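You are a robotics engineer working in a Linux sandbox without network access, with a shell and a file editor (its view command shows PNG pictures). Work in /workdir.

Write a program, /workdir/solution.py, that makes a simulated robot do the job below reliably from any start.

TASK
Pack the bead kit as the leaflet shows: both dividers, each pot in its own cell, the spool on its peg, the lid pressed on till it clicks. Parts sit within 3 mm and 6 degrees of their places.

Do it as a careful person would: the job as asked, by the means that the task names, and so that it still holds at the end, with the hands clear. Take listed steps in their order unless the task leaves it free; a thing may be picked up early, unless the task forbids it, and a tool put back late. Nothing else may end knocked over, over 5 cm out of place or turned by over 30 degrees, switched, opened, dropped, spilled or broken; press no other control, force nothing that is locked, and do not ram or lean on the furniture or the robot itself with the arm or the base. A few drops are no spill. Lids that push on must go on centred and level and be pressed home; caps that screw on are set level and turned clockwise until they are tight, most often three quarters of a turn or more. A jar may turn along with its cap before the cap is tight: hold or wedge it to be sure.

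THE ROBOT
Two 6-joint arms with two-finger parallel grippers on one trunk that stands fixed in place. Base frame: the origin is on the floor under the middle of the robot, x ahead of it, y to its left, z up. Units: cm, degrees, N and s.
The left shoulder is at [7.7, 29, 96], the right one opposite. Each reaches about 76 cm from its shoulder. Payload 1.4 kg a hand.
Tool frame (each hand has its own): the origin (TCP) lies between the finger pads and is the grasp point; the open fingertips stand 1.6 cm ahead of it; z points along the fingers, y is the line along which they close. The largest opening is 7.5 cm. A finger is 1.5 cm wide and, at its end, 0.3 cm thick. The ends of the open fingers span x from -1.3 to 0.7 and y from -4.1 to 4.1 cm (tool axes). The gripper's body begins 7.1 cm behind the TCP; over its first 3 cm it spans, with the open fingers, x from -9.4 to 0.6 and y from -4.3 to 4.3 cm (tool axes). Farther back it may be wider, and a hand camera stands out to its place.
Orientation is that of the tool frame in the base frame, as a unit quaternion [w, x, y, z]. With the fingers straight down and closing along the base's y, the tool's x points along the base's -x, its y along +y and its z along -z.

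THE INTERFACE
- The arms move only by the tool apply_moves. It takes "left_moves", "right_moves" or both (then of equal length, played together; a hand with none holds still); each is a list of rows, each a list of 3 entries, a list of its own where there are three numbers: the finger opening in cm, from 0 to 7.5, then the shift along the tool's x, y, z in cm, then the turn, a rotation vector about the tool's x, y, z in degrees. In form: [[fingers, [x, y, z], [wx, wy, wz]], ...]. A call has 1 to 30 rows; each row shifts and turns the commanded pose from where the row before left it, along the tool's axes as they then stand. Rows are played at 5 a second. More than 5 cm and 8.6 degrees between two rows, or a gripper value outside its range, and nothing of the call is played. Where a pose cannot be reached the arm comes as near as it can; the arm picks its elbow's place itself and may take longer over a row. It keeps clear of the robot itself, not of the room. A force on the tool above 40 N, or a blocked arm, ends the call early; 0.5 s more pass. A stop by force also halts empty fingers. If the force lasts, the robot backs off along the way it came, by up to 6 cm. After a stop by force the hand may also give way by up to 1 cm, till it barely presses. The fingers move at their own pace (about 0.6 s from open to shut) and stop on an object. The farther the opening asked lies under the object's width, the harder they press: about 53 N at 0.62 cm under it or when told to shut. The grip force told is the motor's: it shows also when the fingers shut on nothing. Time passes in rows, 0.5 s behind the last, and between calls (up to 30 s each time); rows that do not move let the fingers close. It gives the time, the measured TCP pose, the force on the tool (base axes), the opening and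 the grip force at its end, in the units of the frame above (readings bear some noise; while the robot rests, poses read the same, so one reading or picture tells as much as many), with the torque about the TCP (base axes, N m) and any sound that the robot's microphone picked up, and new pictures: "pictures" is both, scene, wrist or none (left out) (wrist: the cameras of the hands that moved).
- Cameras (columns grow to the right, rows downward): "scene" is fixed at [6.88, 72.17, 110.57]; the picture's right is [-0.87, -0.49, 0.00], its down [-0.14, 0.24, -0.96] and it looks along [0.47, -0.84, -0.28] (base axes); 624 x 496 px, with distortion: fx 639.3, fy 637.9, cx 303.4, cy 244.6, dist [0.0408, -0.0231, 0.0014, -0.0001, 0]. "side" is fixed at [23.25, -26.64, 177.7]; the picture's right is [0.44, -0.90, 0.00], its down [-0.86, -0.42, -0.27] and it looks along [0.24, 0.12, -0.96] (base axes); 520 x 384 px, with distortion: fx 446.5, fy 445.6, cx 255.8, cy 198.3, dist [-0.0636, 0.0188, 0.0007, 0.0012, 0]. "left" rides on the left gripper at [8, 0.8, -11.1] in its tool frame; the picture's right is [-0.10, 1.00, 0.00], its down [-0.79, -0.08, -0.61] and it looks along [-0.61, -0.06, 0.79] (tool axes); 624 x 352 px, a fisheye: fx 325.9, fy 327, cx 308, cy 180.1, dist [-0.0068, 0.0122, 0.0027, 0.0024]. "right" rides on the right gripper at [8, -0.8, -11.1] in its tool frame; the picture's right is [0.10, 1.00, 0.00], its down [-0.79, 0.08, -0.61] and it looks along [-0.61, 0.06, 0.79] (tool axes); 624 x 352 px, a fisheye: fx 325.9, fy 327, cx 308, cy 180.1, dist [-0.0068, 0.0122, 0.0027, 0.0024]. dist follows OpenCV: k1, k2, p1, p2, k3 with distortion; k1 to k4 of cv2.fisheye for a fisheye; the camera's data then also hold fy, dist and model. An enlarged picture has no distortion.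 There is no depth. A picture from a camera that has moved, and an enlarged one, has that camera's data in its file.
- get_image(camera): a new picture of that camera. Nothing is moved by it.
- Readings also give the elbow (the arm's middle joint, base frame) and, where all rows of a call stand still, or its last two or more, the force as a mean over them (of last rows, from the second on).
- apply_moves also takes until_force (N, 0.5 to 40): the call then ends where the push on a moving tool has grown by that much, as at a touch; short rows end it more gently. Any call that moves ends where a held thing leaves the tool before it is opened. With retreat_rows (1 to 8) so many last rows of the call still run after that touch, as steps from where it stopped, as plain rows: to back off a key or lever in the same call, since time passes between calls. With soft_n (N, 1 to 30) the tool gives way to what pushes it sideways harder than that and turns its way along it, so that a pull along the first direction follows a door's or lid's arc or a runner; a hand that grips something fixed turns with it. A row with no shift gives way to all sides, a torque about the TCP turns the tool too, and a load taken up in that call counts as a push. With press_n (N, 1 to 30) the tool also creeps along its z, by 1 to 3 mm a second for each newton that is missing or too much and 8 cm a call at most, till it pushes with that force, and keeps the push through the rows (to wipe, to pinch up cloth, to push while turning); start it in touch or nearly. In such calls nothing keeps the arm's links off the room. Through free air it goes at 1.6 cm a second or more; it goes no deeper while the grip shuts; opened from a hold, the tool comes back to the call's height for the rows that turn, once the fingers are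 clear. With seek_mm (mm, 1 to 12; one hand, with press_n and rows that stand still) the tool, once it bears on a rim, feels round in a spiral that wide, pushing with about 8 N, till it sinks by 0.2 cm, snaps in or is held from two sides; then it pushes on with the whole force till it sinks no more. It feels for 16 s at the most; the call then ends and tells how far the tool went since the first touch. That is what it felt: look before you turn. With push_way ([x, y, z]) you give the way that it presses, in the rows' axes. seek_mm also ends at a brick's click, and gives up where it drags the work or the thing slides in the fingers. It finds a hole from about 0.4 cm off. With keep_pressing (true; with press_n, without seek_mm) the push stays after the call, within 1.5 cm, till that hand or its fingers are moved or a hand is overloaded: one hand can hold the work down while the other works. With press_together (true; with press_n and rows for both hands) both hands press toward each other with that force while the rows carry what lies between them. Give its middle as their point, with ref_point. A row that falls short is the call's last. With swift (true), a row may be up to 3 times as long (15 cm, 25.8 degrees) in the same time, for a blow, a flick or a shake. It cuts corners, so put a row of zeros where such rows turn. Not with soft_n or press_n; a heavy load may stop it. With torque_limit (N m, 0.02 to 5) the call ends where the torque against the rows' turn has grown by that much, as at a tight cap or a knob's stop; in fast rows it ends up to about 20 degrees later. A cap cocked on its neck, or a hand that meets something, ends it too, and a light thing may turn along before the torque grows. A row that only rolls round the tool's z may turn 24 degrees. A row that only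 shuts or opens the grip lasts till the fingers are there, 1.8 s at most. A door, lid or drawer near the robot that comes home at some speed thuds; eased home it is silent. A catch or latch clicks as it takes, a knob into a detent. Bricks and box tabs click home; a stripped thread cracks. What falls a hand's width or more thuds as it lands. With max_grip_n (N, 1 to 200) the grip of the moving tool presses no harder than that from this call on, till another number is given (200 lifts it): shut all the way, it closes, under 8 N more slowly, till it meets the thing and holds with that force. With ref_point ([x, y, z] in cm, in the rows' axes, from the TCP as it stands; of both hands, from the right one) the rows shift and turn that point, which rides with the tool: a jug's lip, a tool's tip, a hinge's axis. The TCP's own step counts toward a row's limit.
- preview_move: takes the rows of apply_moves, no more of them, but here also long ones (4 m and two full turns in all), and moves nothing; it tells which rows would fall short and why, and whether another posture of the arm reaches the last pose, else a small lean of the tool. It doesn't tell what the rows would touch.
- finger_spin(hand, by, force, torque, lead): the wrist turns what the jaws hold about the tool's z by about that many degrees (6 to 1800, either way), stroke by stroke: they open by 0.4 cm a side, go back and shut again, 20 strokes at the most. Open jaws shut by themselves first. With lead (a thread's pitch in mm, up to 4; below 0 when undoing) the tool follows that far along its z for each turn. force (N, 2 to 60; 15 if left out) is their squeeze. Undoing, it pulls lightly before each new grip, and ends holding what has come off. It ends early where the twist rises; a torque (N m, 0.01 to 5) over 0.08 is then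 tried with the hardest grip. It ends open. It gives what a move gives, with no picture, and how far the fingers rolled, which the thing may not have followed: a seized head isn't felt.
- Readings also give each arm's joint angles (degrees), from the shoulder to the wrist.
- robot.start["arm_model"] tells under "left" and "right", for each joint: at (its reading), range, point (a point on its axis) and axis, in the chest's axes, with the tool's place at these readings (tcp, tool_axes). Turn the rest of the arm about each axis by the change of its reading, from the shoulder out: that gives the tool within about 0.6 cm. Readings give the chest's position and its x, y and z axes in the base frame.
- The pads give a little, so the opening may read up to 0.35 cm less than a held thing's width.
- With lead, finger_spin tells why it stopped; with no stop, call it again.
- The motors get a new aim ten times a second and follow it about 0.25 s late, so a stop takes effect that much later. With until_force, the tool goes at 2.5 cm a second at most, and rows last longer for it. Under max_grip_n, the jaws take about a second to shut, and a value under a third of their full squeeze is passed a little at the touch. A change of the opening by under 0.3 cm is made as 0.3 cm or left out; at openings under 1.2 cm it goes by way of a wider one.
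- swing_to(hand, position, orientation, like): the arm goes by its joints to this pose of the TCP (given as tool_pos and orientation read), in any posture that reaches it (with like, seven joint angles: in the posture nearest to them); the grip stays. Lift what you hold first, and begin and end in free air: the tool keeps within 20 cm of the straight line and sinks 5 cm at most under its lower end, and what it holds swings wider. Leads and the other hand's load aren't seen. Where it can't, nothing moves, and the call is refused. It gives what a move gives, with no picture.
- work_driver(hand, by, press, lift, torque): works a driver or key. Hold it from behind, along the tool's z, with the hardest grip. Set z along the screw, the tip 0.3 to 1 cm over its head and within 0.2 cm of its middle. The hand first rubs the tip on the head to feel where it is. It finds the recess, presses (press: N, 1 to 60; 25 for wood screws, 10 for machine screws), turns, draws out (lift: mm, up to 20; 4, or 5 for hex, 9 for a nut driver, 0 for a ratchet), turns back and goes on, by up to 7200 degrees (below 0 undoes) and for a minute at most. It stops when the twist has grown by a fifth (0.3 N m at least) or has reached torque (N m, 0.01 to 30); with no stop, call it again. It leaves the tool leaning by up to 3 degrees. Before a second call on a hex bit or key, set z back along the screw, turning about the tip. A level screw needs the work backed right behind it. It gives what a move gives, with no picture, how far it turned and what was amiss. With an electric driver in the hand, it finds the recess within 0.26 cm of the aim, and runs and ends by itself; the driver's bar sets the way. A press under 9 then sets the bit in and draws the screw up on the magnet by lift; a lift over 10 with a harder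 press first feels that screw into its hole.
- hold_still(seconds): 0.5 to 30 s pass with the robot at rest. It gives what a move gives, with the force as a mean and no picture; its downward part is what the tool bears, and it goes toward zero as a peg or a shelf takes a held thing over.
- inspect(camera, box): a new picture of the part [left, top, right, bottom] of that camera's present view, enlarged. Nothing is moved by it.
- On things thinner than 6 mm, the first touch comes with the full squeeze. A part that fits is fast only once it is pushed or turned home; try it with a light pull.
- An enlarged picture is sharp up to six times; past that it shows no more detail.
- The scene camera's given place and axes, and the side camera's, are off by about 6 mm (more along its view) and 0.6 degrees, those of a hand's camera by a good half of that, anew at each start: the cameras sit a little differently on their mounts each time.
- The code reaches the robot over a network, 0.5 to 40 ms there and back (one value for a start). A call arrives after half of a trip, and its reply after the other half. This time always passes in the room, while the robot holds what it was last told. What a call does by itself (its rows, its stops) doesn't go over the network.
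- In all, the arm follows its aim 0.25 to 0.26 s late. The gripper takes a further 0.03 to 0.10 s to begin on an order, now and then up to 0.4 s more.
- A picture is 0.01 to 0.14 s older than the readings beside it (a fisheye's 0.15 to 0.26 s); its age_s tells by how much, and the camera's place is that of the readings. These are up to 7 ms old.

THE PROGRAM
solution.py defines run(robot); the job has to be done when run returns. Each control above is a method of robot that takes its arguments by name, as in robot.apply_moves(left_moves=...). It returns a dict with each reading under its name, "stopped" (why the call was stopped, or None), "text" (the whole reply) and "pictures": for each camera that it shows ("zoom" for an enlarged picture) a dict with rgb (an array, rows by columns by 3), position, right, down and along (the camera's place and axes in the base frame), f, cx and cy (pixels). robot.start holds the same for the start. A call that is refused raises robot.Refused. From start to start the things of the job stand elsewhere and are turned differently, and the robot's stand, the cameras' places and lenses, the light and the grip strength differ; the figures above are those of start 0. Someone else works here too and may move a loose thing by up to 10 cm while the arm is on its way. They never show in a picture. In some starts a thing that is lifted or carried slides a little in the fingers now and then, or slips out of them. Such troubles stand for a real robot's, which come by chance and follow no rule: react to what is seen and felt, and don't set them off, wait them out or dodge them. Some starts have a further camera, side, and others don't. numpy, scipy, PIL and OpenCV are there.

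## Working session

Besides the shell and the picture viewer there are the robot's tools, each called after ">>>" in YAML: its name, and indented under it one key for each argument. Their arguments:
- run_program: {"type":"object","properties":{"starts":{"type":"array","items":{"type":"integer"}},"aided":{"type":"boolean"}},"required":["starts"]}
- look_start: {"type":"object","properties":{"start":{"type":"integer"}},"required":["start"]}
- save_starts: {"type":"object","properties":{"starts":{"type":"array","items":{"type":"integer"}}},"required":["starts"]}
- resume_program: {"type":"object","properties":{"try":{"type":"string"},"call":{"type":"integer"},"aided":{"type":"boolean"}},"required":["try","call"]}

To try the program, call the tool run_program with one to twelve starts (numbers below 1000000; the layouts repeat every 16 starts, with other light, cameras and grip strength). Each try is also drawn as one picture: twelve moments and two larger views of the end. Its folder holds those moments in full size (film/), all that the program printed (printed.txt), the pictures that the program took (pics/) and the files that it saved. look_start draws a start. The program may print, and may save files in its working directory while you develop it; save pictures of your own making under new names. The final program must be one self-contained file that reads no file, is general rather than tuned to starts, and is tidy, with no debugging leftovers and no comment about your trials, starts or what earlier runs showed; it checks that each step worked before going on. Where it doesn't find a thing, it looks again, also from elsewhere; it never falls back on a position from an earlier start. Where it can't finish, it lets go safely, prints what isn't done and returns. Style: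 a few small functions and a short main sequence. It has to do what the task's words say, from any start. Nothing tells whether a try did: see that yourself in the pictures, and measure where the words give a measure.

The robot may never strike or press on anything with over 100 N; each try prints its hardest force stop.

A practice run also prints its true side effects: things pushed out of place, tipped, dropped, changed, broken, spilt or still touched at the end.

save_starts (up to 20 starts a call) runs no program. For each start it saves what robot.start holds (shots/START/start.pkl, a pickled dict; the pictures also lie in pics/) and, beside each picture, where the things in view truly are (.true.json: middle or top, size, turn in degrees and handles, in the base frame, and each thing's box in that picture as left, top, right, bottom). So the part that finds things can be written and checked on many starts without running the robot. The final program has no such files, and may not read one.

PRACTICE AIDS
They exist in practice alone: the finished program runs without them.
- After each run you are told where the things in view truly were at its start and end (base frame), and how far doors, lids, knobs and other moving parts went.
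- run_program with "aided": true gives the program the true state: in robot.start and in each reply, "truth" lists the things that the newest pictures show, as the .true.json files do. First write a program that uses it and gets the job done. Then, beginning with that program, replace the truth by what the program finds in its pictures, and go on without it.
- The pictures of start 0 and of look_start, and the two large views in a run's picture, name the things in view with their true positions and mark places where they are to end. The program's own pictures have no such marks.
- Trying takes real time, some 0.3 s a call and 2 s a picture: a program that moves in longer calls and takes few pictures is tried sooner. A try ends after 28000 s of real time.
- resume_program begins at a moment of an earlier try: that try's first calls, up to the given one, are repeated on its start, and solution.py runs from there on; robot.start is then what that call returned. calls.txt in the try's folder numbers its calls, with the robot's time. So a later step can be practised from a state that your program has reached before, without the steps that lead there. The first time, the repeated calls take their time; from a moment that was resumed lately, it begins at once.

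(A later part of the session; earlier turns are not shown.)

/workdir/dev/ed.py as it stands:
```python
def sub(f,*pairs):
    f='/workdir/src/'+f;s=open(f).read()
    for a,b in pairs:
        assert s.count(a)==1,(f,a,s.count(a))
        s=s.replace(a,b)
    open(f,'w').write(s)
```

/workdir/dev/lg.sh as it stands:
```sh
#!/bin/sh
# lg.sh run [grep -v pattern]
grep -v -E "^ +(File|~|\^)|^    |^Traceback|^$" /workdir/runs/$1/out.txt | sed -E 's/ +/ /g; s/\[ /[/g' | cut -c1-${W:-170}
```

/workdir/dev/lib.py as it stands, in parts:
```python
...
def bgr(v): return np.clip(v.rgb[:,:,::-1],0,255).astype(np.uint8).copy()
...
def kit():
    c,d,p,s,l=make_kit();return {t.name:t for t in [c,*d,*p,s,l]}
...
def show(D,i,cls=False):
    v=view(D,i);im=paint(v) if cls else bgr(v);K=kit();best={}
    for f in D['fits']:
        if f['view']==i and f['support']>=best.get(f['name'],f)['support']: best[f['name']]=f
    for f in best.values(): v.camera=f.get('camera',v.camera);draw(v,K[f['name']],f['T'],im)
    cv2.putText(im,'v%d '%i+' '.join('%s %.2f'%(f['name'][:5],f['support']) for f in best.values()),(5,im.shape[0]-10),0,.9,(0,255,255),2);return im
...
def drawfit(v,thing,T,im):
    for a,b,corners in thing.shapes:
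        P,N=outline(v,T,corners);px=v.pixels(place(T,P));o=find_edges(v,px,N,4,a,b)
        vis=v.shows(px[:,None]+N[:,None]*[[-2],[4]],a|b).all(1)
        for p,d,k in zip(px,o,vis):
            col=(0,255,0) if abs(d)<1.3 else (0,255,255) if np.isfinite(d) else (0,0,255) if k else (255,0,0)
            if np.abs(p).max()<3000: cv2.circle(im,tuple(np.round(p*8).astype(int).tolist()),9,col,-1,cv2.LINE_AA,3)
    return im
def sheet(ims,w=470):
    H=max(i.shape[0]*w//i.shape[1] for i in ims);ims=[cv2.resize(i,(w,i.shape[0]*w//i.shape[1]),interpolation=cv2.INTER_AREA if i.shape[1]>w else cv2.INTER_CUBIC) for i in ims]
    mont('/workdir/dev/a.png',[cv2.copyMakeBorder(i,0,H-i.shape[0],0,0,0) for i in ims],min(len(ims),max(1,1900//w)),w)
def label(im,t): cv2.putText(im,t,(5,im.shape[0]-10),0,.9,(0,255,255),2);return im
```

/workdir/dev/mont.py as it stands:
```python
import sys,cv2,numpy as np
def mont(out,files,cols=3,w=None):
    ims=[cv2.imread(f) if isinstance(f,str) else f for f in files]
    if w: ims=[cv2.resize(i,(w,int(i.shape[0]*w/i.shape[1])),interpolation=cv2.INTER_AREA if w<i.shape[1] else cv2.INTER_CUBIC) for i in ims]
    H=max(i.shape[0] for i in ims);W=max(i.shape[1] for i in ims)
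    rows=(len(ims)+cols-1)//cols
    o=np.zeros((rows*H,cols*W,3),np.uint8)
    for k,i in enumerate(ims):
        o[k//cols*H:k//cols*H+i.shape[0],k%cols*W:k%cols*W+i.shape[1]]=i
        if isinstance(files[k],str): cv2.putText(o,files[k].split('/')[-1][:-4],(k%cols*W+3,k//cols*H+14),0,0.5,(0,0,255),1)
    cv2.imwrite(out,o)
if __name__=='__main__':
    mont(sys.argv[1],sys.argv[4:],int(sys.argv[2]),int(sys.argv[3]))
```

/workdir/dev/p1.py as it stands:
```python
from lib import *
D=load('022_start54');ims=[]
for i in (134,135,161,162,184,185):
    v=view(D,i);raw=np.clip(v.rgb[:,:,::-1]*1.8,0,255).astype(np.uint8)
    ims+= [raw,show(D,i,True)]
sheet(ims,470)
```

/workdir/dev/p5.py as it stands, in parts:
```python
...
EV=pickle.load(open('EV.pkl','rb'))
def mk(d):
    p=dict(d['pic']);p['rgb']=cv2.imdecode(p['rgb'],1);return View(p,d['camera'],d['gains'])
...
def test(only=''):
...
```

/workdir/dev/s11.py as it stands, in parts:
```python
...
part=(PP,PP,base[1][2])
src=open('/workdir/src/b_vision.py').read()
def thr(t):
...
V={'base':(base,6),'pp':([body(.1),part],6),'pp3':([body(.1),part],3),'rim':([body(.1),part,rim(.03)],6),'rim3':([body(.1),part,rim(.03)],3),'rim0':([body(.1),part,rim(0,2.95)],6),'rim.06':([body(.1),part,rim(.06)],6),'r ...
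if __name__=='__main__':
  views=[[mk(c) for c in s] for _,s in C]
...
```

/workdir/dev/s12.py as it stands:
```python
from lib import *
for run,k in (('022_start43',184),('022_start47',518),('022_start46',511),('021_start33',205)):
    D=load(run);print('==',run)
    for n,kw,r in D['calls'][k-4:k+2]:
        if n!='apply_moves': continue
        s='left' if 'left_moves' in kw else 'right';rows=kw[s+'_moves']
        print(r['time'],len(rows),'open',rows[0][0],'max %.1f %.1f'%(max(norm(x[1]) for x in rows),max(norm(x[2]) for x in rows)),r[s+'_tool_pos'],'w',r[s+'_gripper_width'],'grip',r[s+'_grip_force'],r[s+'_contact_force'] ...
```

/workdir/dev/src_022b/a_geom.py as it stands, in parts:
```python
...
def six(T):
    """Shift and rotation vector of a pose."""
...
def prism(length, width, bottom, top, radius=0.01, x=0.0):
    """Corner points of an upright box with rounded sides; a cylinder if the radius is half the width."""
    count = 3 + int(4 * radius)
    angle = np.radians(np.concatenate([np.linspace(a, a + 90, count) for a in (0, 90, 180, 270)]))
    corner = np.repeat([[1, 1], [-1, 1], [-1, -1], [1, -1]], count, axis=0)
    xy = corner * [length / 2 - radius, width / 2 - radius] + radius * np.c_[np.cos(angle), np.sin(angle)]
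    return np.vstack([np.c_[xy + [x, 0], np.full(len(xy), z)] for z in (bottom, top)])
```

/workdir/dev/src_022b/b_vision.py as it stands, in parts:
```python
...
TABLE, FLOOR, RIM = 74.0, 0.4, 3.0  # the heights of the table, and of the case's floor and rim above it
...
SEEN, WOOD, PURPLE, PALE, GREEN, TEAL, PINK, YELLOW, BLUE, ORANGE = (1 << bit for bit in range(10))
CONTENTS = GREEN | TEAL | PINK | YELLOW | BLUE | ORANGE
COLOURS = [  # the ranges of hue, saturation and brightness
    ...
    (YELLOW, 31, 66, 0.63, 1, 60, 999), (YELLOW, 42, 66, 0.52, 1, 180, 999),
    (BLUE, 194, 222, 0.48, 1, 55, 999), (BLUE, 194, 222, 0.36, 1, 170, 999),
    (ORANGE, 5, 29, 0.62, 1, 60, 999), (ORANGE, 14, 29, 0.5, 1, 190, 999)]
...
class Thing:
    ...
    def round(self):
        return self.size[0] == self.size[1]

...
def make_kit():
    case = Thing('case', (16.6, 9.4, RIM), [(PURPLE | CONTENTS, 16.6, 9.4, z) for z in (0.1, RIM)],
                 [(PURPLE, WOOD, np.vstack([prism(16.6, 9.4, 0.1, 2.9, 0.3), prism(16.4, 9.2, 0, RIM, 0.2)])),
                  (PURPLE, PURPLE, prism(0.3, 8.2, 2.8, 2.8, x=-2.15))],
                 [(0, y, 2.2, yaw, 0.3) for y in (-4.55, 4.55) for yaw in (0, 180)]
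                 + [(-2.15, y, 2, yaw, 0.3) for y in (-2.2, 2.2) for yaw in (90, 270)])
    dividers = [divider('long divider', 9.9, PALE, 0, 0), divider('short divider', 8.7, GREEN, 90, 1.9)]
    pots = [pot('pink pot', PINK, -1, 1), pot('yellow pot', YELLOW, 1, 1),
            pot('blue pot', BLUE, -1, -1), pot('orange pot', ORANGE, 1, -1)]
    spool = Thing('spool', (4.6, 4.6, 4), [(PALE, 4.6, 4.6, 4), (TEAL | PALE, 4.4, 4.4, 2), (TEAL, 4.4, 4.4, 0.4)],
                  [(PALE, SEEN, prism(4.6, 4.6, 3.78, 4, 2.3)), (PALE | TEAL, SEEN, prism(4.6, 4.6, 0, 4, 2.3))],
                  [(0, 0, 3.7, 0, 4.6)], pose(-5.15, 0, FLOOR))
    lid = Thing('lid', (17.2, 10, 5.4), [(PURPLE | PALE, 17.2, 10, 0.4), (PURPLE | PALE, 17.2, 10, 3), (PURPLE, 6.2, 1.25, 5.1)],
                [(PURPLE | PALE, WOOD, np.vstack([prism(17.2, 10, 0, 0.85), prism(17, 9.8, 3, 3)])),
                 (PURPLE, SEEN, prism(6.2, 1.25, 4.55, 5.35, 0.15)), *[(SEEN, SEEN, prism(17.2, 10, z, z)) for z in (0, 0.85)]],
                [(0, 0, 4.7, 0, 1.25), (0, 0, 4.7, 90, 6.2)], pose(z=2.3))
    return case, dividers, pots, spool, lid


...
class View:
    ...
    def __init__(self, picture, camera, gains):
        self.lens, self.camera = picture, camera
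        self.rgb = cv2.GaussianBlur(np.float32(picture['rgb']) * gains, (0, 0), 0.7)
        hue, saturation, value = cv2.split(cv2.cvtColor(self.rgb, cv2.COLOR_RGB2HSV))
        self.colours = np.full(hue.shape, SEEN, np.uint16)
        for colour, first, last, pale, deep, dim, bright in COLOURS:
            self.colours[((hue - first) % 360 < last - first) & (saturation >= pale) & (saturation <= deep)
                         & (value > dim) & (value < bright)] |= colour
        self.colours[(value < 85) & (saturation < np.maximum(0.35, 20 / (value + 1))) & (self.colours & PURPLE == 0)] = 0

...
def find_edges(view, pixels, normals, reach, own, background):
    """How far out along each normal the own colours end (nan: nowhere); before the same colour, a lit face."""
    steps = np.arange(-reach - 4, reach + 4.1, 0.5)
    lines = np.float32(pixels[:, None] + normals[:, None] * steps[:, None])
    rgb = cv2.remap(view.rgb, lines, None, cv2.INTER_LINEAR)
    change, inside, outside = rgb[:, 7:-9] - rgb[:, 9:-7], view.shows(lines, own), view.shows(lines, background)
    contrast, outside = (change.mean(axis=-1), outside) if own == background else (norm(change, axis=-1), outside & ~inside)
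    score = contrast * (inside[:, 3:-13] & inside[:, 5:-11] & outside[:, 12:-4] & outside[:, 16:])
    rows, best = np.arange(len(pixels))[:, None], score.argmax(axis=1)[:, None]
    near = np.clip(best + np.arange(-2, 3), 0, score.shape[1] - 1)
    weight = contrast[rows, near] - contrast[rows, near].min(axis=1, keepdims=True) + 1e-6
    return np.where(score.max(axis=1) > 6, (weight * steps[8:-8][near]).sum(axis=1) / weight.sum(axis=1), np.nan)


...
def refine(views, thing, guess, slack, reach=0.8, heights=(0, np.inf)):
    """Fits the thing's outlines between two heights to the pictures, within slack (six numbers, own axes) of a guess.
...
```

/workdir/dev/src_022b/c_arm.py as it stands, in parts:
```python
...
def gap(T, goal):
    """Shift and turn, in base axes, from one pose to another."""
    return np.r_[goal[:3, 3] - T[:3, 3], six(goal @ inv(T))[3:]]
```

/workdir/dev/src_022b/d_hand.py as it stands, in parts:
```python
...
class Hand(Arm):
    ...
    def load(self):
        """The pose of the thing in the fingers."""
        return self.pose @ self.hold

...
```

```bash
cd /workdir; python3 - <<'E'
import sys;sys.path.insert(0,'dev')
from ed import sub
sub('b_vision.py',
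("""                 [(PURPLE, WOOD, np.vstack([prism(16.6, 9.4, 0.1, 2.9, 0.3), prism(16.4, 9.2, 0, RIM, 0.2)])),
                  (PURPLE, PURPLE, prism(0.3, 8.2, 2.8, 2.8, x=-2.15))],""",
"""                 [(PLASTIC, WOOD, np.vstack([prism(16.6, 9.4, 0.2, 2.9, 0.3), prism(16.2, 9, 0, RIM, 0.2)])),
                  (PLASTIC, PLASTIC, prism(0.3, 8.2, 2.8, 2.8, x=-2.15)), (PLASTIC, PLASTIC, prism(16.54, 9.34, 2.97, 2.97, 0.27))],"""),
("CONTENTS = GREEN | TEAL | PINK | YELLOW | BLUE | ORANGE","PLASTIC, CONTENTS = PURPLE | PALE, GREEN | TEAL | PINK | YELLOW | BLUE | ORANGE"),
("[(PURPLE | PALE, 17.2, 10, 0.4), (PURPLE | PALE, 17.2, 10, 3)","[(PLASTIC, 17.2, 10, 0.4), (PLASTIC, 17.2, 10, 3)"),
("[(PURPLE | PALE, WOOD,","[(PLASTIC, WOOD,"),
("score.max(axis=1) > 6","score.max(axis=1) > 3"),
("(BLUE, 194, 222, 0.48, 1, 55, 999), (BLUE, 194, 222, 0.36, 1, 170, 999),","(BLUE, 194, 236, 0.48, 1, 50, 999), (BLUE, 190, 218, 0.22, 1, 50, 999),"),
("& (self.colours & PURPLE == 0)] = 0","& (self.colours & (PURPLE | BLUE) == 0)] = 0"),
)
E
cd dev; time python3 p5.py; python3 p1.py
```

```text
long divider   obs n 13 mean [ 0.02  0.01 -0.01] rms [ 0.06  0.04  0.02] worst [ 0.10  0.10  0.11] sup 0.80 [ 0.77  0.78  0.78] case [ 0.61  0.69]
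long divider   chk n 10 mean [-0.00  0.04 -0.01] rms [ 0.03  0.05  0.04] worst [ 0.06  0.08  0.10] sup 0.64 [ 0.54  0.64  0.64] case [ 0.76  0.81]
short divider  obs n 26 mean [ 0.01 -0.01  0.00] rms [ 0.04  0.05  0.03] worst [ 0.11  0.11  0.13] sup 0.76 [ 0.69  0.71  0.73] case [ 0.79  0.79]
short divider  chk n 11 mean [-0.02 -0.01 -0.01] rms [ 0.04  0.03  0.01] worst [ 0.07  0.09  0.10] sup 0.70 [ 0.66  0.67  0.68] case [ 0.84  0.86]
pink pot       obs n 27 mean [-0.03  0.02  0.02] rms [ 0.06  0.05  0.05] worst [ 0.11  0.11  0.16] sup 0.75 [ 0.54  0.58  0.59] case [ 0.59  0.64]
pink pot       chk n 55 mean [ 0.01 -0.01  0.02] rms [ 0.04  0.05  0.02] worst [ 0.09  0.10  0.11] sup 0.89 [ 0.64  0.66  0.69] case [ 0.67  0.68]
yellow pot     obs n 28 mean [ 0.01 -0.02  0.03] rms [ 0.05  0.06  0.05] worst [ 0.12  0.15  0.17] sup 0.68 [ 0.43  0.50  0.52] case [ 0.62  0.64]
yellow pot     chk n 39 mean [ 0.03  0.01  0.03] rms [ 0.05  0.06  0.03] worst [ 0.11  0.11  0.13] sup 0.83 [ 0.51  0.54  0.58] case [ 0.65  0.67]
blue pot       obs n 72 mean [ 0.02 -0.00  0.02] rms [ 0.08  0.05  0.05] worst [ 0.19  0.20  0.21] sup 0.80 [ 0.56  0.57  0.68] case [ 0.67  0.74]
blue pot       chk n 50 mean [ 0.02 -0.00  0.03] rms [ 0.06  0.04  0.03] worst [ 0.11  0.11  0.12] sup 0.84 [ 0.66  0.78  0.78] case [ 0.65  0.67]
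orange pot     obs n 23 mean [ 0.04 -0.01  0.06] rms [ 0.05  0.04  0.09] worst [ 0.09  0.10  0.11] sup 0.86 [ 0.73  0.76  0.77] case [ 0.82  0.82]
orange pot     chk n 27 mean [ 0.03 -0.01  0.04] rms [ 0.05  0.03  0.04] worst [ 0.11  0.12  0.12] sup 0.92 [ 0.70  0.72  0.78] case [ 0.67  0.68]
spool          obs n 17 mean [-0.01 -0.00 -0.01] rms [ 0.08  0.17  0.13] worst [ 0.17  0.19  0.65] sup 0.71 [ 0.33  0.61  0.62] case [ 0.50  0.54]
spool          chk n 13 mean [ 0.01  0.03 -0.01] rms [ 0.03  0.04  0.02] worst [ 0.07  0.07  0.08] sup 0.82 [ 0.65  0.72  0.73] case [ 0.65  0.72]
lid            obs n 14 mean [ 0.03  0.00  0.06] rms [ 0.07  0.09  0.08] worst [ 0.15  0.15  0.22] sup 0.59 [ 0.52  0.53  0.53] case [ 0.49  0.62]
real	1m21.556s
user	1m19.632s
sys	0m2.313s
```

View /workdir/dev/a.png

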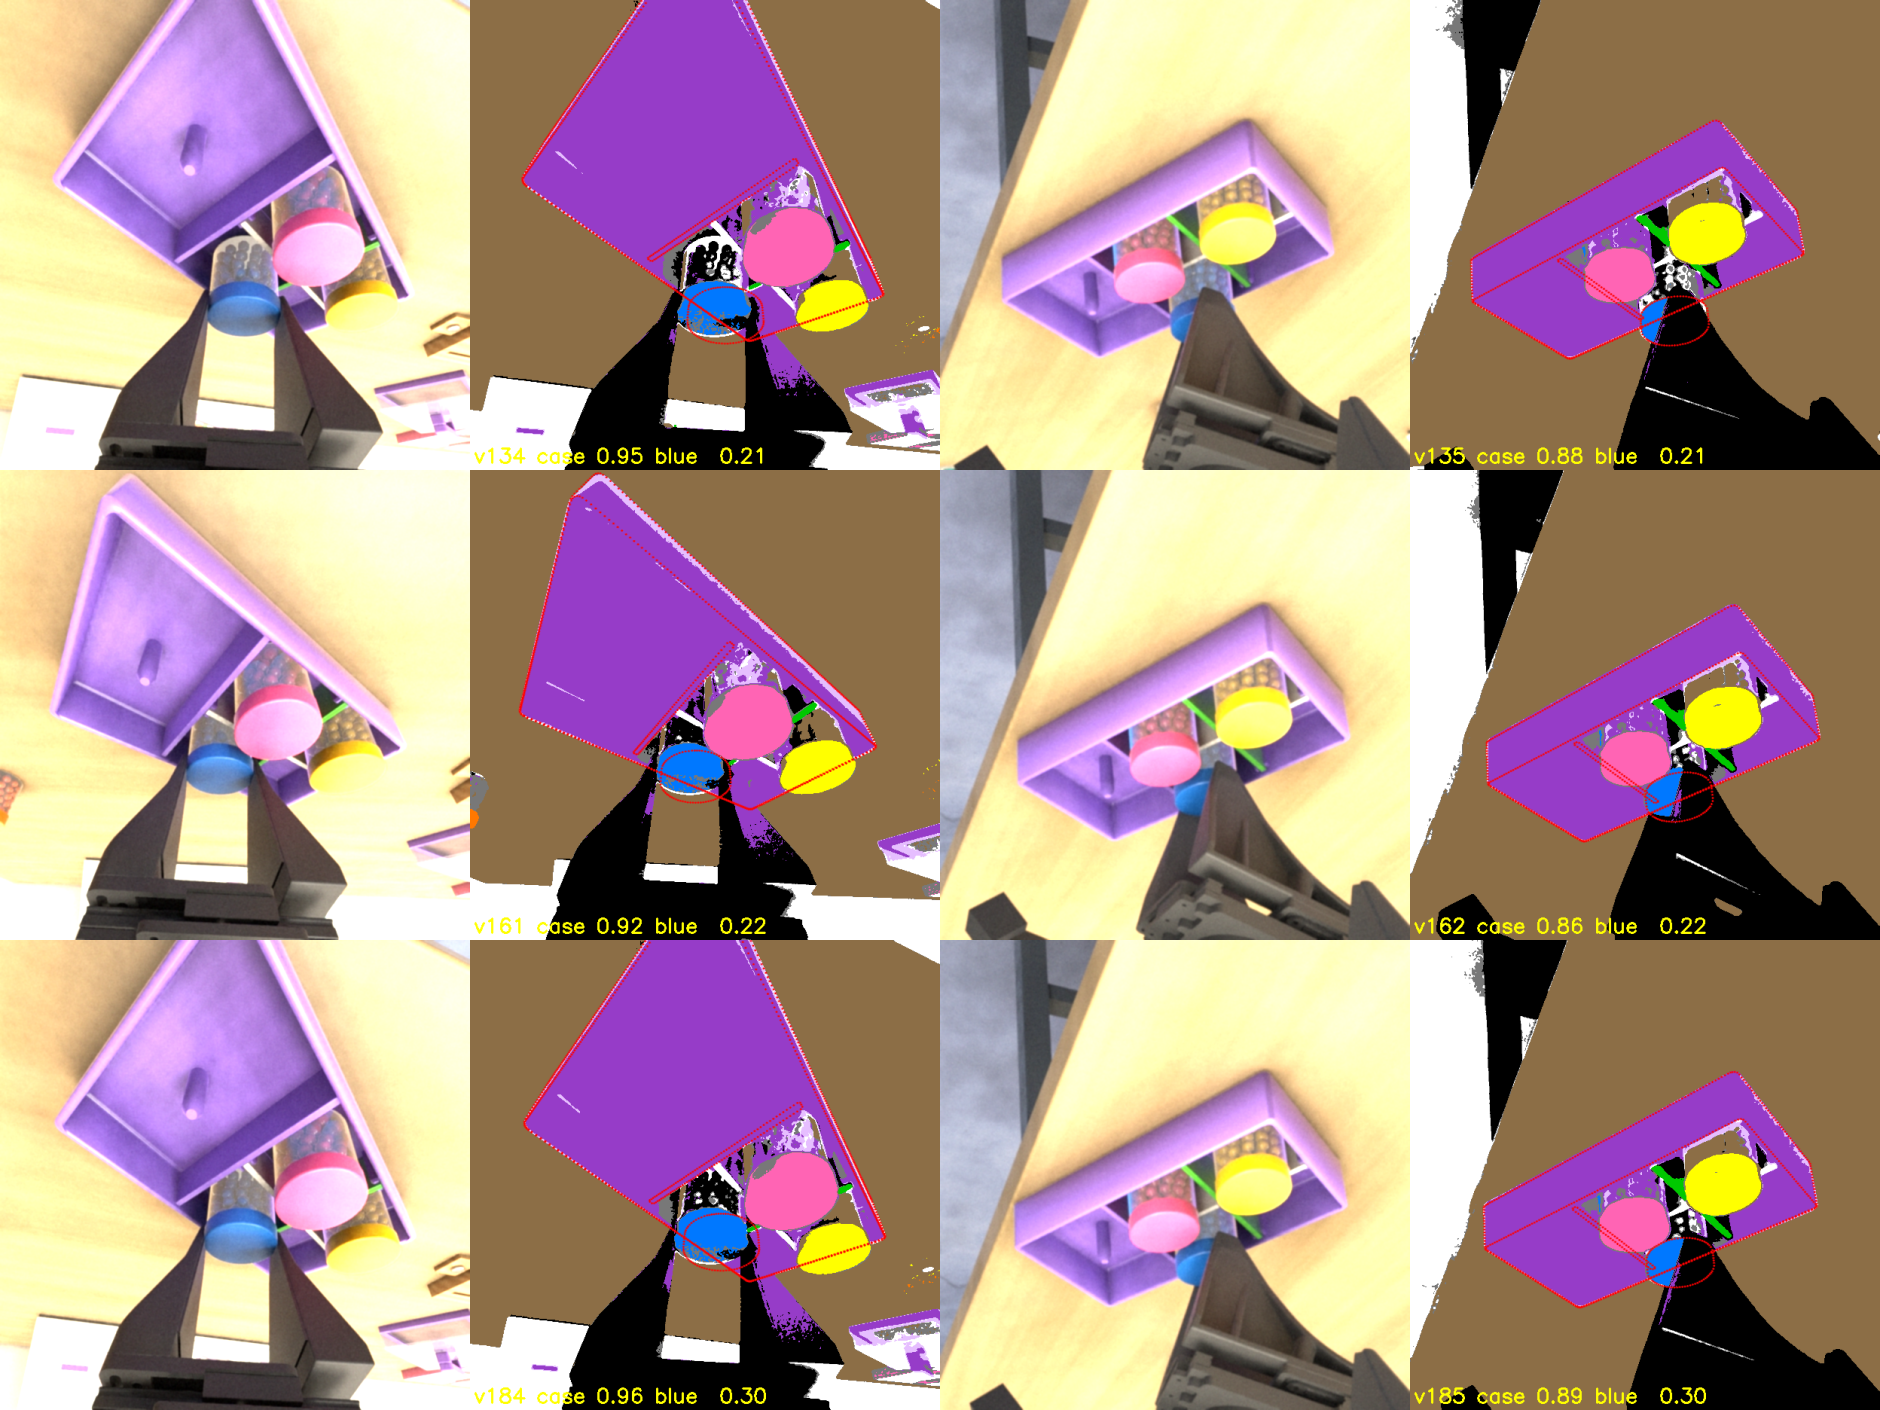

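```bash
cd /workdir/dev; cat > p6.py <<'E'
from p5 import *
R=pickle.load(open('R.pkl','rb'));K=kit();ims=[]
bad=sorted(R,key=lambda x:x['cs'])[:5]+sorted(R,key=lambda x:-norm(x['err']))[:1]
for b in bad:
    e=[e for e in EV if e['run']==b['run'] and e['f']['view']==b['view'] and e['f']['name']==b['name']][0];f=e['f'];th=K[f['name']];print(b['run'],b['view'],b['name'],b['err'],b['su'],b['cs'])
    views=[];S=[]
    for x in e['vs']:
        v=mk(x['d']);seen,su=lib.refine([v],K['case'],x['cf']['guess'],*x['cf']['args']);v.camera=e['casepose']@inv(seen)@v.camera;views.append(v);S.append(su);print('   ',gap(x['cf']['T'],seen),su,x['cf']['support'])
    T,su=lib.refine(views,th,f['guess'],*f['args'])
    for v,s in zip(views,S): ims.append(label(drawfit(v,th,T,drawfit(v,K['case'],e['casepose'],bgr(v))),'%s %.2f'%(b['run'],s)))
sheet(ims,470)
E
python3 p6.py
```

```text
022_start36 271 lid [-0.05  0.03  0.19] 0.6454545454545455 0.49158249158249157
    [-0.01  0.02 -0.08  0.09  0.03  0.00] 0.49158249158249157 0.7853107344632768
022_start54 295 spool [ 0.00  0.11  0.02] 0.616822429906542 0.5029013539651838
    [ 0.03 -0.05  0.00  0.13  0.12  0.27] 0.5029013539651838 0.7008928571428571
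    [-0.06  0.10  0.05 -0.26 -0.31  0.03] 0.8484107579462102 0.7651515151515151
022_start54 293 spool [-0.04  0.10  0.08] 0.6090909090909091 0.5371428571428571
    [ 0.03 -0.04  0.00  0.12  0.08  0.20] 0.5371428571428571 0.6739130434782609
    [-0.06  0.10  0.05 -0.31 -0.35  0.03] 0.8796068796068796 0.833976833976834
022_start36 88 pink pot [ 0.09  0.01 -0.01] 0.8548387096774194 0.5911330049261084
    [ 0.02  0.07 -0.06 -0.12 -0.23  0.46] 0.5911330049261084 0.8961748633879781
    [-0.07  0.20  0.13 -0.15 -0.42  0.15] 0.9078947368421053 0.9079365079365079
022_start54 301 spool [ 0.06  0.18 -0.06] 0.8032786885245902 0.5972850678733032
    [ 0.03 -0.06 -0.00  0.19 -0.02  0.32] 0.5972850678733032 0.7239819004524887
    [-0.05  0.09  0.04 -0.33 -0.30 -0.10] 0.8583106267029973 0.795
022_start45 142 spool [ 0.27  0.59 -0.53] 0.3284671532846715 0.7729083665338645
    [ 1.24  1.02  0.00 -0.00 -0.02  0.01] 0.7729083665338645 0.9425837320574163
    [-0.04  0.14  0.14  0.19  0.48 -0.40] 0.8243243243243243 0.6985645933014354
```

View /workdir/dev/a.png

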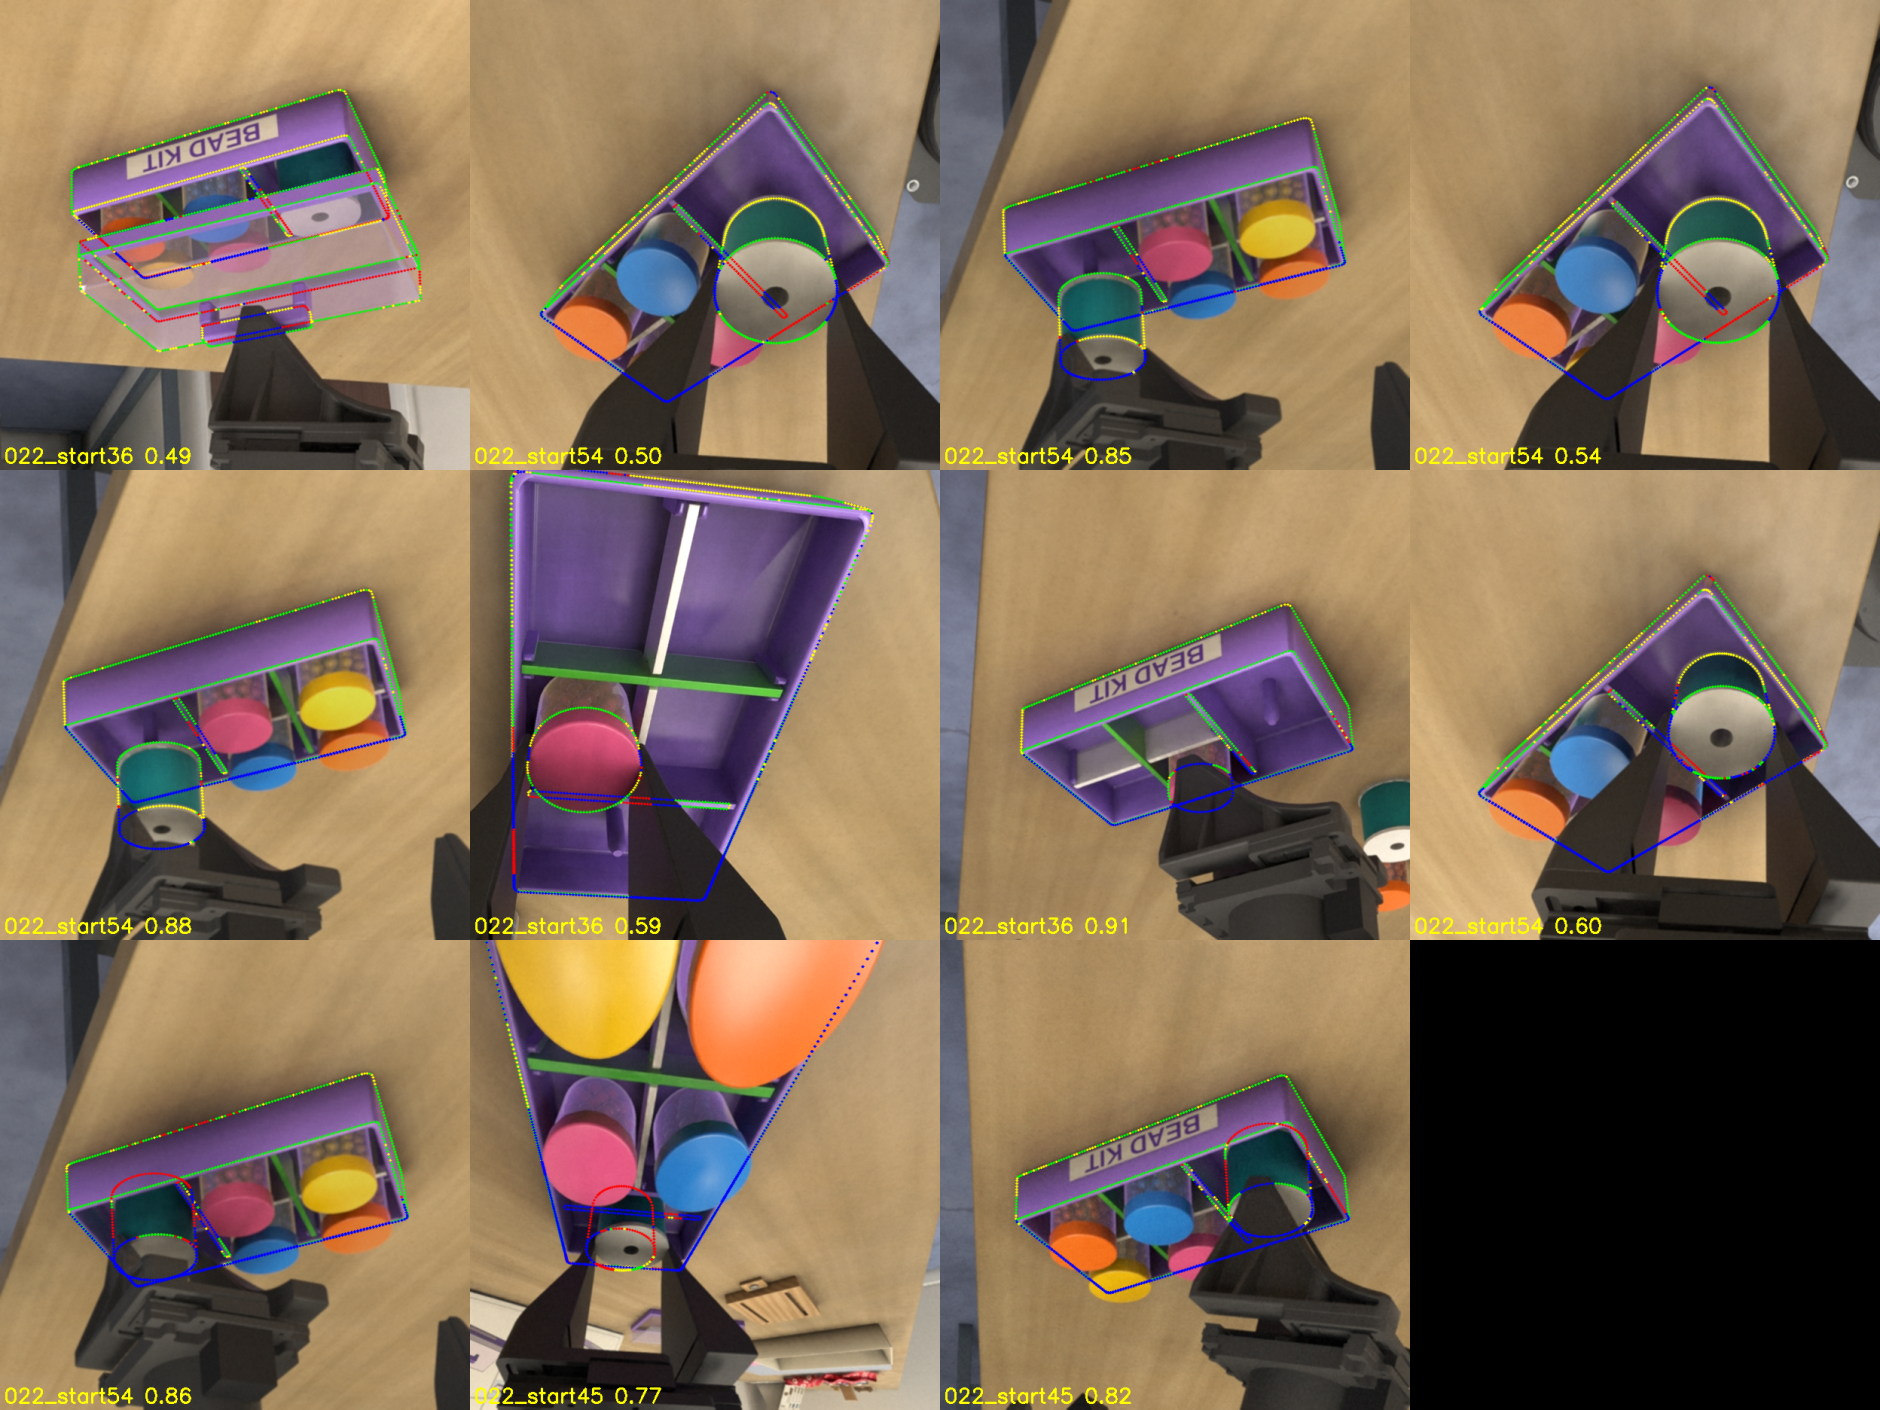

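```bash
cd /workdir/dev; python3 - <<'E'
from lib import *
import re
G={0:[],1:[]}
for r in sorted(glob.glob('/workdir/runs/02[12]_start*/log.pkl')):
    D=pickle.load(open(r,'rb'))
    for f in D['fits']:
        if f['name']=='case' and len(f['args'])==3 and f['support']>.55:
            G[f['args'][0][0]==1].append(six(inv(f['guess'])@f['T']))
for k in G:
    g=abs(np.array(G[k]));print(k,len(g));print(np.percentile(g,[50,90,99,100],axis=0))
E
cat > p7.py <<'E'
import p5,lib
from p5 import *
P=PURPLE|PALE
def variant(own,rim,reach):
    def k():
        K=lib.kit();c=K['case'];c.shapes[0]=(own,*c.shapes[0][1:]);c.shapes[2]=(P,P,rim);return K
    p5.kit=k
    for e in EV:
        for x in e['vs']: a=list(x['cf']['args']);a[1]=reach;x['cf']=dict(x['cf'],args=a)
r=lambda i,z:prism(16.6-2*i,9.4-2*i,z,z,0.3-i)
for name in sys.argv[1:]:
    variant(*{'a':(PURPLE,r(.03,2.97),1.2),'b':(P,r(.03,2.97),.6),'c':(PURPLE,r(.03,2.97),.7),'d':(PURPLE,r(.06,2.95),.7)}[name])
    R=test();E=np.array([x['err'] for x in R]);cs=np.array([x['cs'] for x in R])
    print(name,'rms',np.sqrt((E**2).mean(0)).round(3).tolist(),'worst',np.sort(norm(E,axis=1))[-6:],'case',cs.mean().round(3),np.sort(cs)[:8],flush=True)
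E
time python3 p7.py a b c d
```

```text
0 1139
[[ 0.19  0.20  0.37  0.33  0.35  0.17]
 [ 0.48  0.55  0.75  0.83  0.66  0.53]
 [ 0.75  0.80  1.15  1.34  0.91  2.72]
 [ 1.32  2.74  1.31  1.40  1.18  3.19]]
1 805
[[ 0.04  0.04  0.11  0.11  0.13  0.05]
 [ 0.16  0.19  0.25  0.24  0.33  0.35]
 [ 0.39  0.41  0.30  0.36  0.65  1.19]
 [ 0.72  0.81  0.35  0.47  0.91  2.71]]
a rms [0.052, 0.057, 0.046] worst [ 0.19  0.21  0.23  0.24  0.24  0.25] case 0.835 [ 0.53  0.56  0.60  0.60  0.62  0.63  0.63  0.63]
b rms [0.059, 0.061, 0.046] worst [ 0.24  0.24  0.25  0.29  0.37  0.49] case 0.824 [ 0.31  0.31  0.31  0.33  0.33  0.35  0.35  0.36]
c rms [0.053, 0.057, 0.046] worst [ 0.19  0.20  0.23  0.23  0.24  0.25] case 0.833 [ 0.48  0.48  0.48  0.54  0.56  0.60  0.60  0.62]
d rms [0.054, 0.059, 0.05] worst [ 0.20  0.23  0.23  0.25  0.25  0.27] case 0.834 [ 0.48  0.48  0.48  0.53  0.55  0.56  0.63  0.63]
real	5m59.961s
user	5m50.724s
sys	0m9.980s
```

```bash
cd /workdir/dev; sed -i "s/^if __name__/V['pur']=([(PURPLE,*body(.2,.2)[1:]),part,rim(.03)],3)\nif __name__/" s11.py; time python3 s11.py rim3hi pur
```

```text
rim3hi sup 0.92 low 0 worst [ 2.93  3.37  3.61  3.83  4.00] rms [0.09, 0.11, 0.11, 0.275, 0.335, 0.153] table,xy [-0.12  0.21  0.04] [ 0.07  0.11  0.07]
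pur sup 0.92 low 2 worst [ 2.93  3.36  3.45  3.48  3.64] rms [0.092, 0.112, 0.11, 0.276, 0.338, 0.151] table,xy [-0.11  0.23  0.05] [ 0.08  0.13  0.07]
real	1m2.927s
user	1m1.606s
sys	0m1.571s
```

```bash
cd /workdir; python3 - <<'E'
import sys;sys.path.insert(0,'dev')
from ed import sub
sub('b_vision.py',("[(PLASTIC, WOOD, np.vstack([prism(16.6","[(PURPLE, WOOD, np.vstack([prism(16.6"))
E
grep -h "!!" runs/*/out.txt | sed -E 's/^ *[0-9]+ c[0-9]+ v-?[0-9]+ //; s/[0-9.]+/N/g' | cut -c1-150 | sort | uniq -c | sort -rn | head -20; grep -l -i "left the\|slipp" runs/*/out.txt; cd dev; python3 s12.py
```

```text
    163 !! None ["left joints allow a turn about the tool's z of: [N, -N]"]
    146 !! None ["right joints allow a turn about the tool's z of: [N, -N]"]
    113 !! None ['right hand out of reach, approached as far as the arm can: row N (row N: joint N at its end (N is at the shoulder); short by N cm and N degr
     34 !! None ["right joints allow a turn about the tool's z of: [N, -N]", 'stops so far: N, the hardest at N N']
     34 !! None ["left joints allow a turn about the tool's z of: [N, -N]", 'stops so far: N, the hardest at N N']
     18 !! None ['heard: snap']
      4 !! stopped in row N (right hand): the held thing left the tool; the commanded pose is now the measured one ['stopped in row N (right hand): the held t
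      2 !! None ['left hand out of reach, approached as far as the arm can: row N (row N: the arm would meet the other arm; short by N cm and N degrees)']
      2 !! None ['left hand out of reach, approached as far as the arm can: row N (row N: joint N at its end (N is at the shoulder); short by N cm and N degre
      1 !! stopped in row N (right hand): the force on the tool passed its limit at N N (the readings are from after the stop); the commanded pose is now the 
      1 !! stopped in row N (right hand): the arm was blocked; the commanded pose is now the measured one ['stopped in row N (right hand): the arm was blocked
      1 !! stopped in row N (left hand): the held thing left the tool; the commanded pose is now the measured one ['stopped in row N (left hand): the held thi
      1 !! stopped in row N (left hand): the force on the tool passed its limit at N N (the readings are from after the stop); the commanded pose is now the m
      1 !! None ['heard: thud']
      1 !! None ["right joints allow a turn about the tool's z of: [N, N]"]
      1 !! None ["left joints allow a turn about the tool's z of: [N, N]"]
runs/011_start0/out.txt
runs/021_start33/out.txt
runs/022_start43/out.txt
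runs/022_start46/out.txt
runs/022_start47/out.txt
== 022_start43
340.5 7 open 3.3 max 1.2 0.9 [38.16, -4.97, 77.02] w 3.35 grip 0.0 [0.1, 0.0, 2.1] None None
341.6 2 open 0 max 0.0 0.0 [38.11, -5.0, 76.82] w 0.25 grip 50.3 [1.6, 0.7, 2.8] None None
343.1 5 open 0 max 1.9 1.9 [38.12, -5.03, 78.12] w 0.25 grip 49.8 [-0.6, 0.4, -3.5] None None
344.3 3 open 0 max 0.8 0.5 [37.88, -5.26, 79.79] w 0.0 grip 34.8 [-0.7, -1.1, -3.1] None stopped in row 3 (right hand): the held thing left
345.2 2 open 7.5 max 0.0 0.0 [30.93, 30.18, 101.99] w 7.5 grip 0.1 [-0.1, -0.3, -0.3] None None
346.1 2 open 0 max 0.0 0.0 [37.94, -5.25, 79.71] w 0.0 grip 34.5 [0.5, -0.5, -0.2] None None
== 022_start47
879.6 5 open 0 max 1.7 1.5 [46.89, -13.82, 81.09] w 1.29 grip 57.8 [-0.1, -0.8, -2.8] None None
881.0 4 open 0 max 0.8 0.7 [46.46, -13.99, 82.77] w 1.29 grip 57.8 [1.5, 0.3, -3.0] None None
882.3 4 open 0 max 1.8 0.5 [46.03, -14.16, 86.19] w 1.29 grip 58.2 [0.2, -0.1, -2.5] None None
884.2 10 open 0 max 2.1 3.6 [45.39, -5.93, 87.46] w 0.0 grip 44.8 [0.2, 0.1, 0.8] None stopped in row 5 (right hand): the held thing left
885.2 2 open 7.5 max 0.0 0.0 [29.38, 28.85, 102.0] w 7.33 grip 0.1 [0.6, 0.2, -0.8] None None
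886.1 2 open 0 max 0.0 0.0 [45.39, -5.93, 87.45] w 0.0 grip 44.7 [-1.2, 0.2, -0.2] None None
== 022_start46
857.2 2 open 0 max 0.0 0.0 [66.08, 30.5, 80.17] w 1.27 grip 60.1 [-1.3, 1.2, 6.1] None None
858.7 5 open 0 max 4.1 4.1 [65.72, 30.57, 81.24] w 1.27 grip 59.9 [0.4, 0.1, -3.4] None None
859.9 3 open 0 max 0.6 1.0 [65.24, 30.52, 82.49] w 1.27 grip 60.0 [7.2, 1.0, -3.9] None None
861.5 4 open 0 max 1.6 0.6 [64.91, 30.56, 85.86] w 0.0 grip 43.9 [0.0, -0.3, 0.7] None stopped in row 4 (left hand): the held thing left 
862.4 2 open 0 max 0.0 0.0 [64.91, 30.55, 85.87] w 0.0 grip 43.8 [0.6, -0.4, -0.3] None None
868.3 27 open 7.5 max 1.6 1.1 [29.61, 29.35, 101.94] w 7.5 grip 0.1 [2.9, 0.2, 0.6] None None
== 021_start33
385.2 3 open 3.3 max 0.7 0.8 [38.34, -6.41, 77.57] w 3.26 grip 0.3 [-5.5, -4.0, 2.0] None None
386.3 3 open 3.3 max 0.2 0.3 [38.32, -6.39, 77.55] w 3.26 grip 0.0 [-5.0, -2.5, 4.5] None None
387.5 2 open 0 max 0.0 0.0 [38.3, -6.42, 77.52] w 0.22 grip 59.2 [-1.9, -2.2, 3.5] None None
389.0 5 open 0 max 2.2 1.2 [38.19, -6.5, 79.11] w 0.0 grip 45.9 [-0.6, -0.2, -3.2] None stopped in row 5 (right hand): the held thing left
389.9 2 open 7.5 max 0.0 0.0 [29.23, 29.43, 101.58] w 7.48 grip 0.1 [-0.2, 0.6, 0.3] None None
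390.9 2 open 0 max 0.0 0.0 [38.2, -6.49, 79.08] w 0.0 grip 46.3 [-0.3, 0.7, -0.8] None None
```

```bash
cd /workdir; W=170 dev/lg.sh 022_start47 | awk '$1>=870' | head -70; cd dev; python3 - <<'E'
from lib import *
D=load('022_start47');print(len(D['views']))
i=[k for k,v in enumerate(D['views']) if v['call']>518][0];print(i,D['views'][i+3]['truth']['lid'],D['views'][i+3]['truth']['case'])
sheet([show(D,k) for k in range(i,i+12)],470)
E
```

```text
 871 c511 v162 sight lid [47.29 -13.78 73.82 -0.26 0.51 30.29] moved [-0.64 0.17 0.07] score 0.76 support 0.39
 878 c514 v162 gripped 1.31 [0.21 -0.00 0.01 -0.05 0.61 0.11] q [20.36 38.38 96.38 25.35 84.46 -8.75]
 881 c516 v162 SNAP put_on 
 884 c518 v162 !! stopped in row 5 (right hand): the held thing left the tool; the commanded pose is now the measured one ['stopped in row 5 (right hand): the held thing 
 884 c518 v162 TROUBLE stopped in row 5 (right hand): the held thing left the tool; the commanded pose is now the measured one
 921 c534 v168 find case [46.51 3.51 73.78 0.00 0.00 110.15] 0.30
 921 c534 v168 find lid [46.00 -10.00 73.75 0.00 0.00 27.00] 0.39
 928 c536 v169 case left [0.51 0.18 0.97 -0.61 0.25 0.33] support 0.03
 928 c536 v169 TROUBLE the case is not where it was
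 958 c551 v175 find case [46.61 3.41 73.78 0.00 0.00 110.15] 0.32
 958 c551 v175 find lid [45.80 -10.80 73.75 0.00 0.00 21.00] 0.36
 964 c553 v176 case left [1.00 -3.45 -0.02 0.61 -0.09 -7.67] support 0.06
 964 c553 v176 TROUBLE the case is not where it was
 994 c568 v182 find case [46.71 3.51 73.78 0.00 0.00 107.15] 0.31
 994 c568 v182 find lid [45.40 -10.80 73.75 0.00 0.00 18.00] 0.36
1001 c570 v183 case left [0.40 0.17 0.89 -0.20 0.07 1.11] support 0.03
1001 c570 v183 TROUBLE the case is not where it was
1031 c585 v189 find case [46.61 3.21 73.78 0.00 0.00 107.15] 0.30
1031 c585 v189 find lid [46.00 -10.00 73.75 0.00 0.00 27.00] 0.42
1038 c587 v190 case left [-0.00 0.70 1.15 0.14 0.42 1.28] support 0.03
1038 c587 v190 TROUBLE the case is not where it was
1068 c602 v196 find case [46.71 3.31 73.78 0.00 0.00 110.15] 0.31
1068 c602 v196 find lid [45.60 -11.00 73.75 0.00 0.00 18.00] 0.35
1075 c604 v197 case left [0.45 0.36 0.94 -0.17 0.18 1.44] support 0.02
1075 c604 v197 TROUBLE the case is not where it was
1105 c619 v203 find case [46.61 3.41 73.78 0.00 0.00 110.15] 0.32
1105 c619 v203 find lid [45.40 -10.80 73.75 0.00 0.00 18.00] 0.36
1112 c621 v204 case left [0.71 0.18 0.62 0.10 0.04 -5.61] support 0.04
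1112 c621 v204 TROUBLE the case is not where it was
1142 c636 v210 find case [46.11 4.11 73.78 0.00 0.00 110.15] 0.30
1142 c636 v210 find lid [45.80 -10.00 73.75 0.00 0.00 27.00] 0.39
1148 c638 v211 case left [0.74 -0.33 1.13 -0.70 0.67 1.19] support 0.03
1148 c638 v211 TROUBLE the case is not where it was
1178 c653 v217 find case [46.81 3.41 73.78 0.00 0.00 110.15] 0.31
1178 c653 v217 find lid [45.80 -10.80 73.75 0.00 0.00 18.00] 0.37
1185 c655 v218 case left [0.07 0.58 1.27 0.32 0.53 1.17] support 0.03
1185 c655 v218 TROUBLE the case is not where it was
1215 c670 v224 find case [46.31 4.51 73.78 0.00 0.00 110.15] 0.30
1215 c670 v224 find lid [45.80 -9.60 73.75 0.00 0.00 33.00] 0.37
1221 c672 v225 case left [0.50 -0.37 1.35 -0.72 0.57 1.27] support 0.04
1221 c672 v225 TROUBLE the case is not where it was
1252 c687 v231 find case [46.61 3.21 73.78 0.00 0.00 107.15] 0.30
1252 c687 v231 find lid [46.00 -10.00 73.75 0.00 0.00 27.00] 0.38
1259 c689 v232 case left [1.40 -3.19 -0.10 0.28 0.06 -9.32] support 0.04
1259 c689 v232 TROUBLE the case is not where it was
1289 c704 v238 find case [46.71 3.31 73.78 0.00 0.00 110.15] 0.31
1289 c704 v238 find lid [46.20 -10.60 73.75 0.00 0.00 21.00] 0.37
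1295 c706 v239 case left [0.48 0.36 1.04 0.27 0.29 1.76] support 0.04
1295 c706 v239 TROUBLE the case is not where it was
1325 c721 v245 find case [45.21 4.41 73.78 0.00 0.00 56.15] 0.31
1325 c721 v245 find lid [45.40 -11.00 73.75 0.00 0.00 18.00] 0.35
1332 c723 v246 case left [-0.83 -2.83 -0.03 0.28 -0.10 2.64] support 0.85
1332 c724 v247 case right [0.00 0.00 -0.03 0.00 0.00 0.00] support 0.00
1332 c724 v247 TROUBLE the case is not where it was
1334 c726 v247 end
248
163 {'name': 'clear case lid', 'centre': [45.5, -9.2, 78.1], 'size': [17.2, 10.0, 5.4], 'yaw': 38.0, 'tilt': 18, 'foot_top_z': [74.0, 82.2]} {'name': 'purple bead case', 'centre': [43.8, 1.6, 75.5], 'size': [16.6, 9.4, 3.0], 'yaw': 59.0, 'tilt': 0, 'foot_top_z': [74.0, 77.0]}
```

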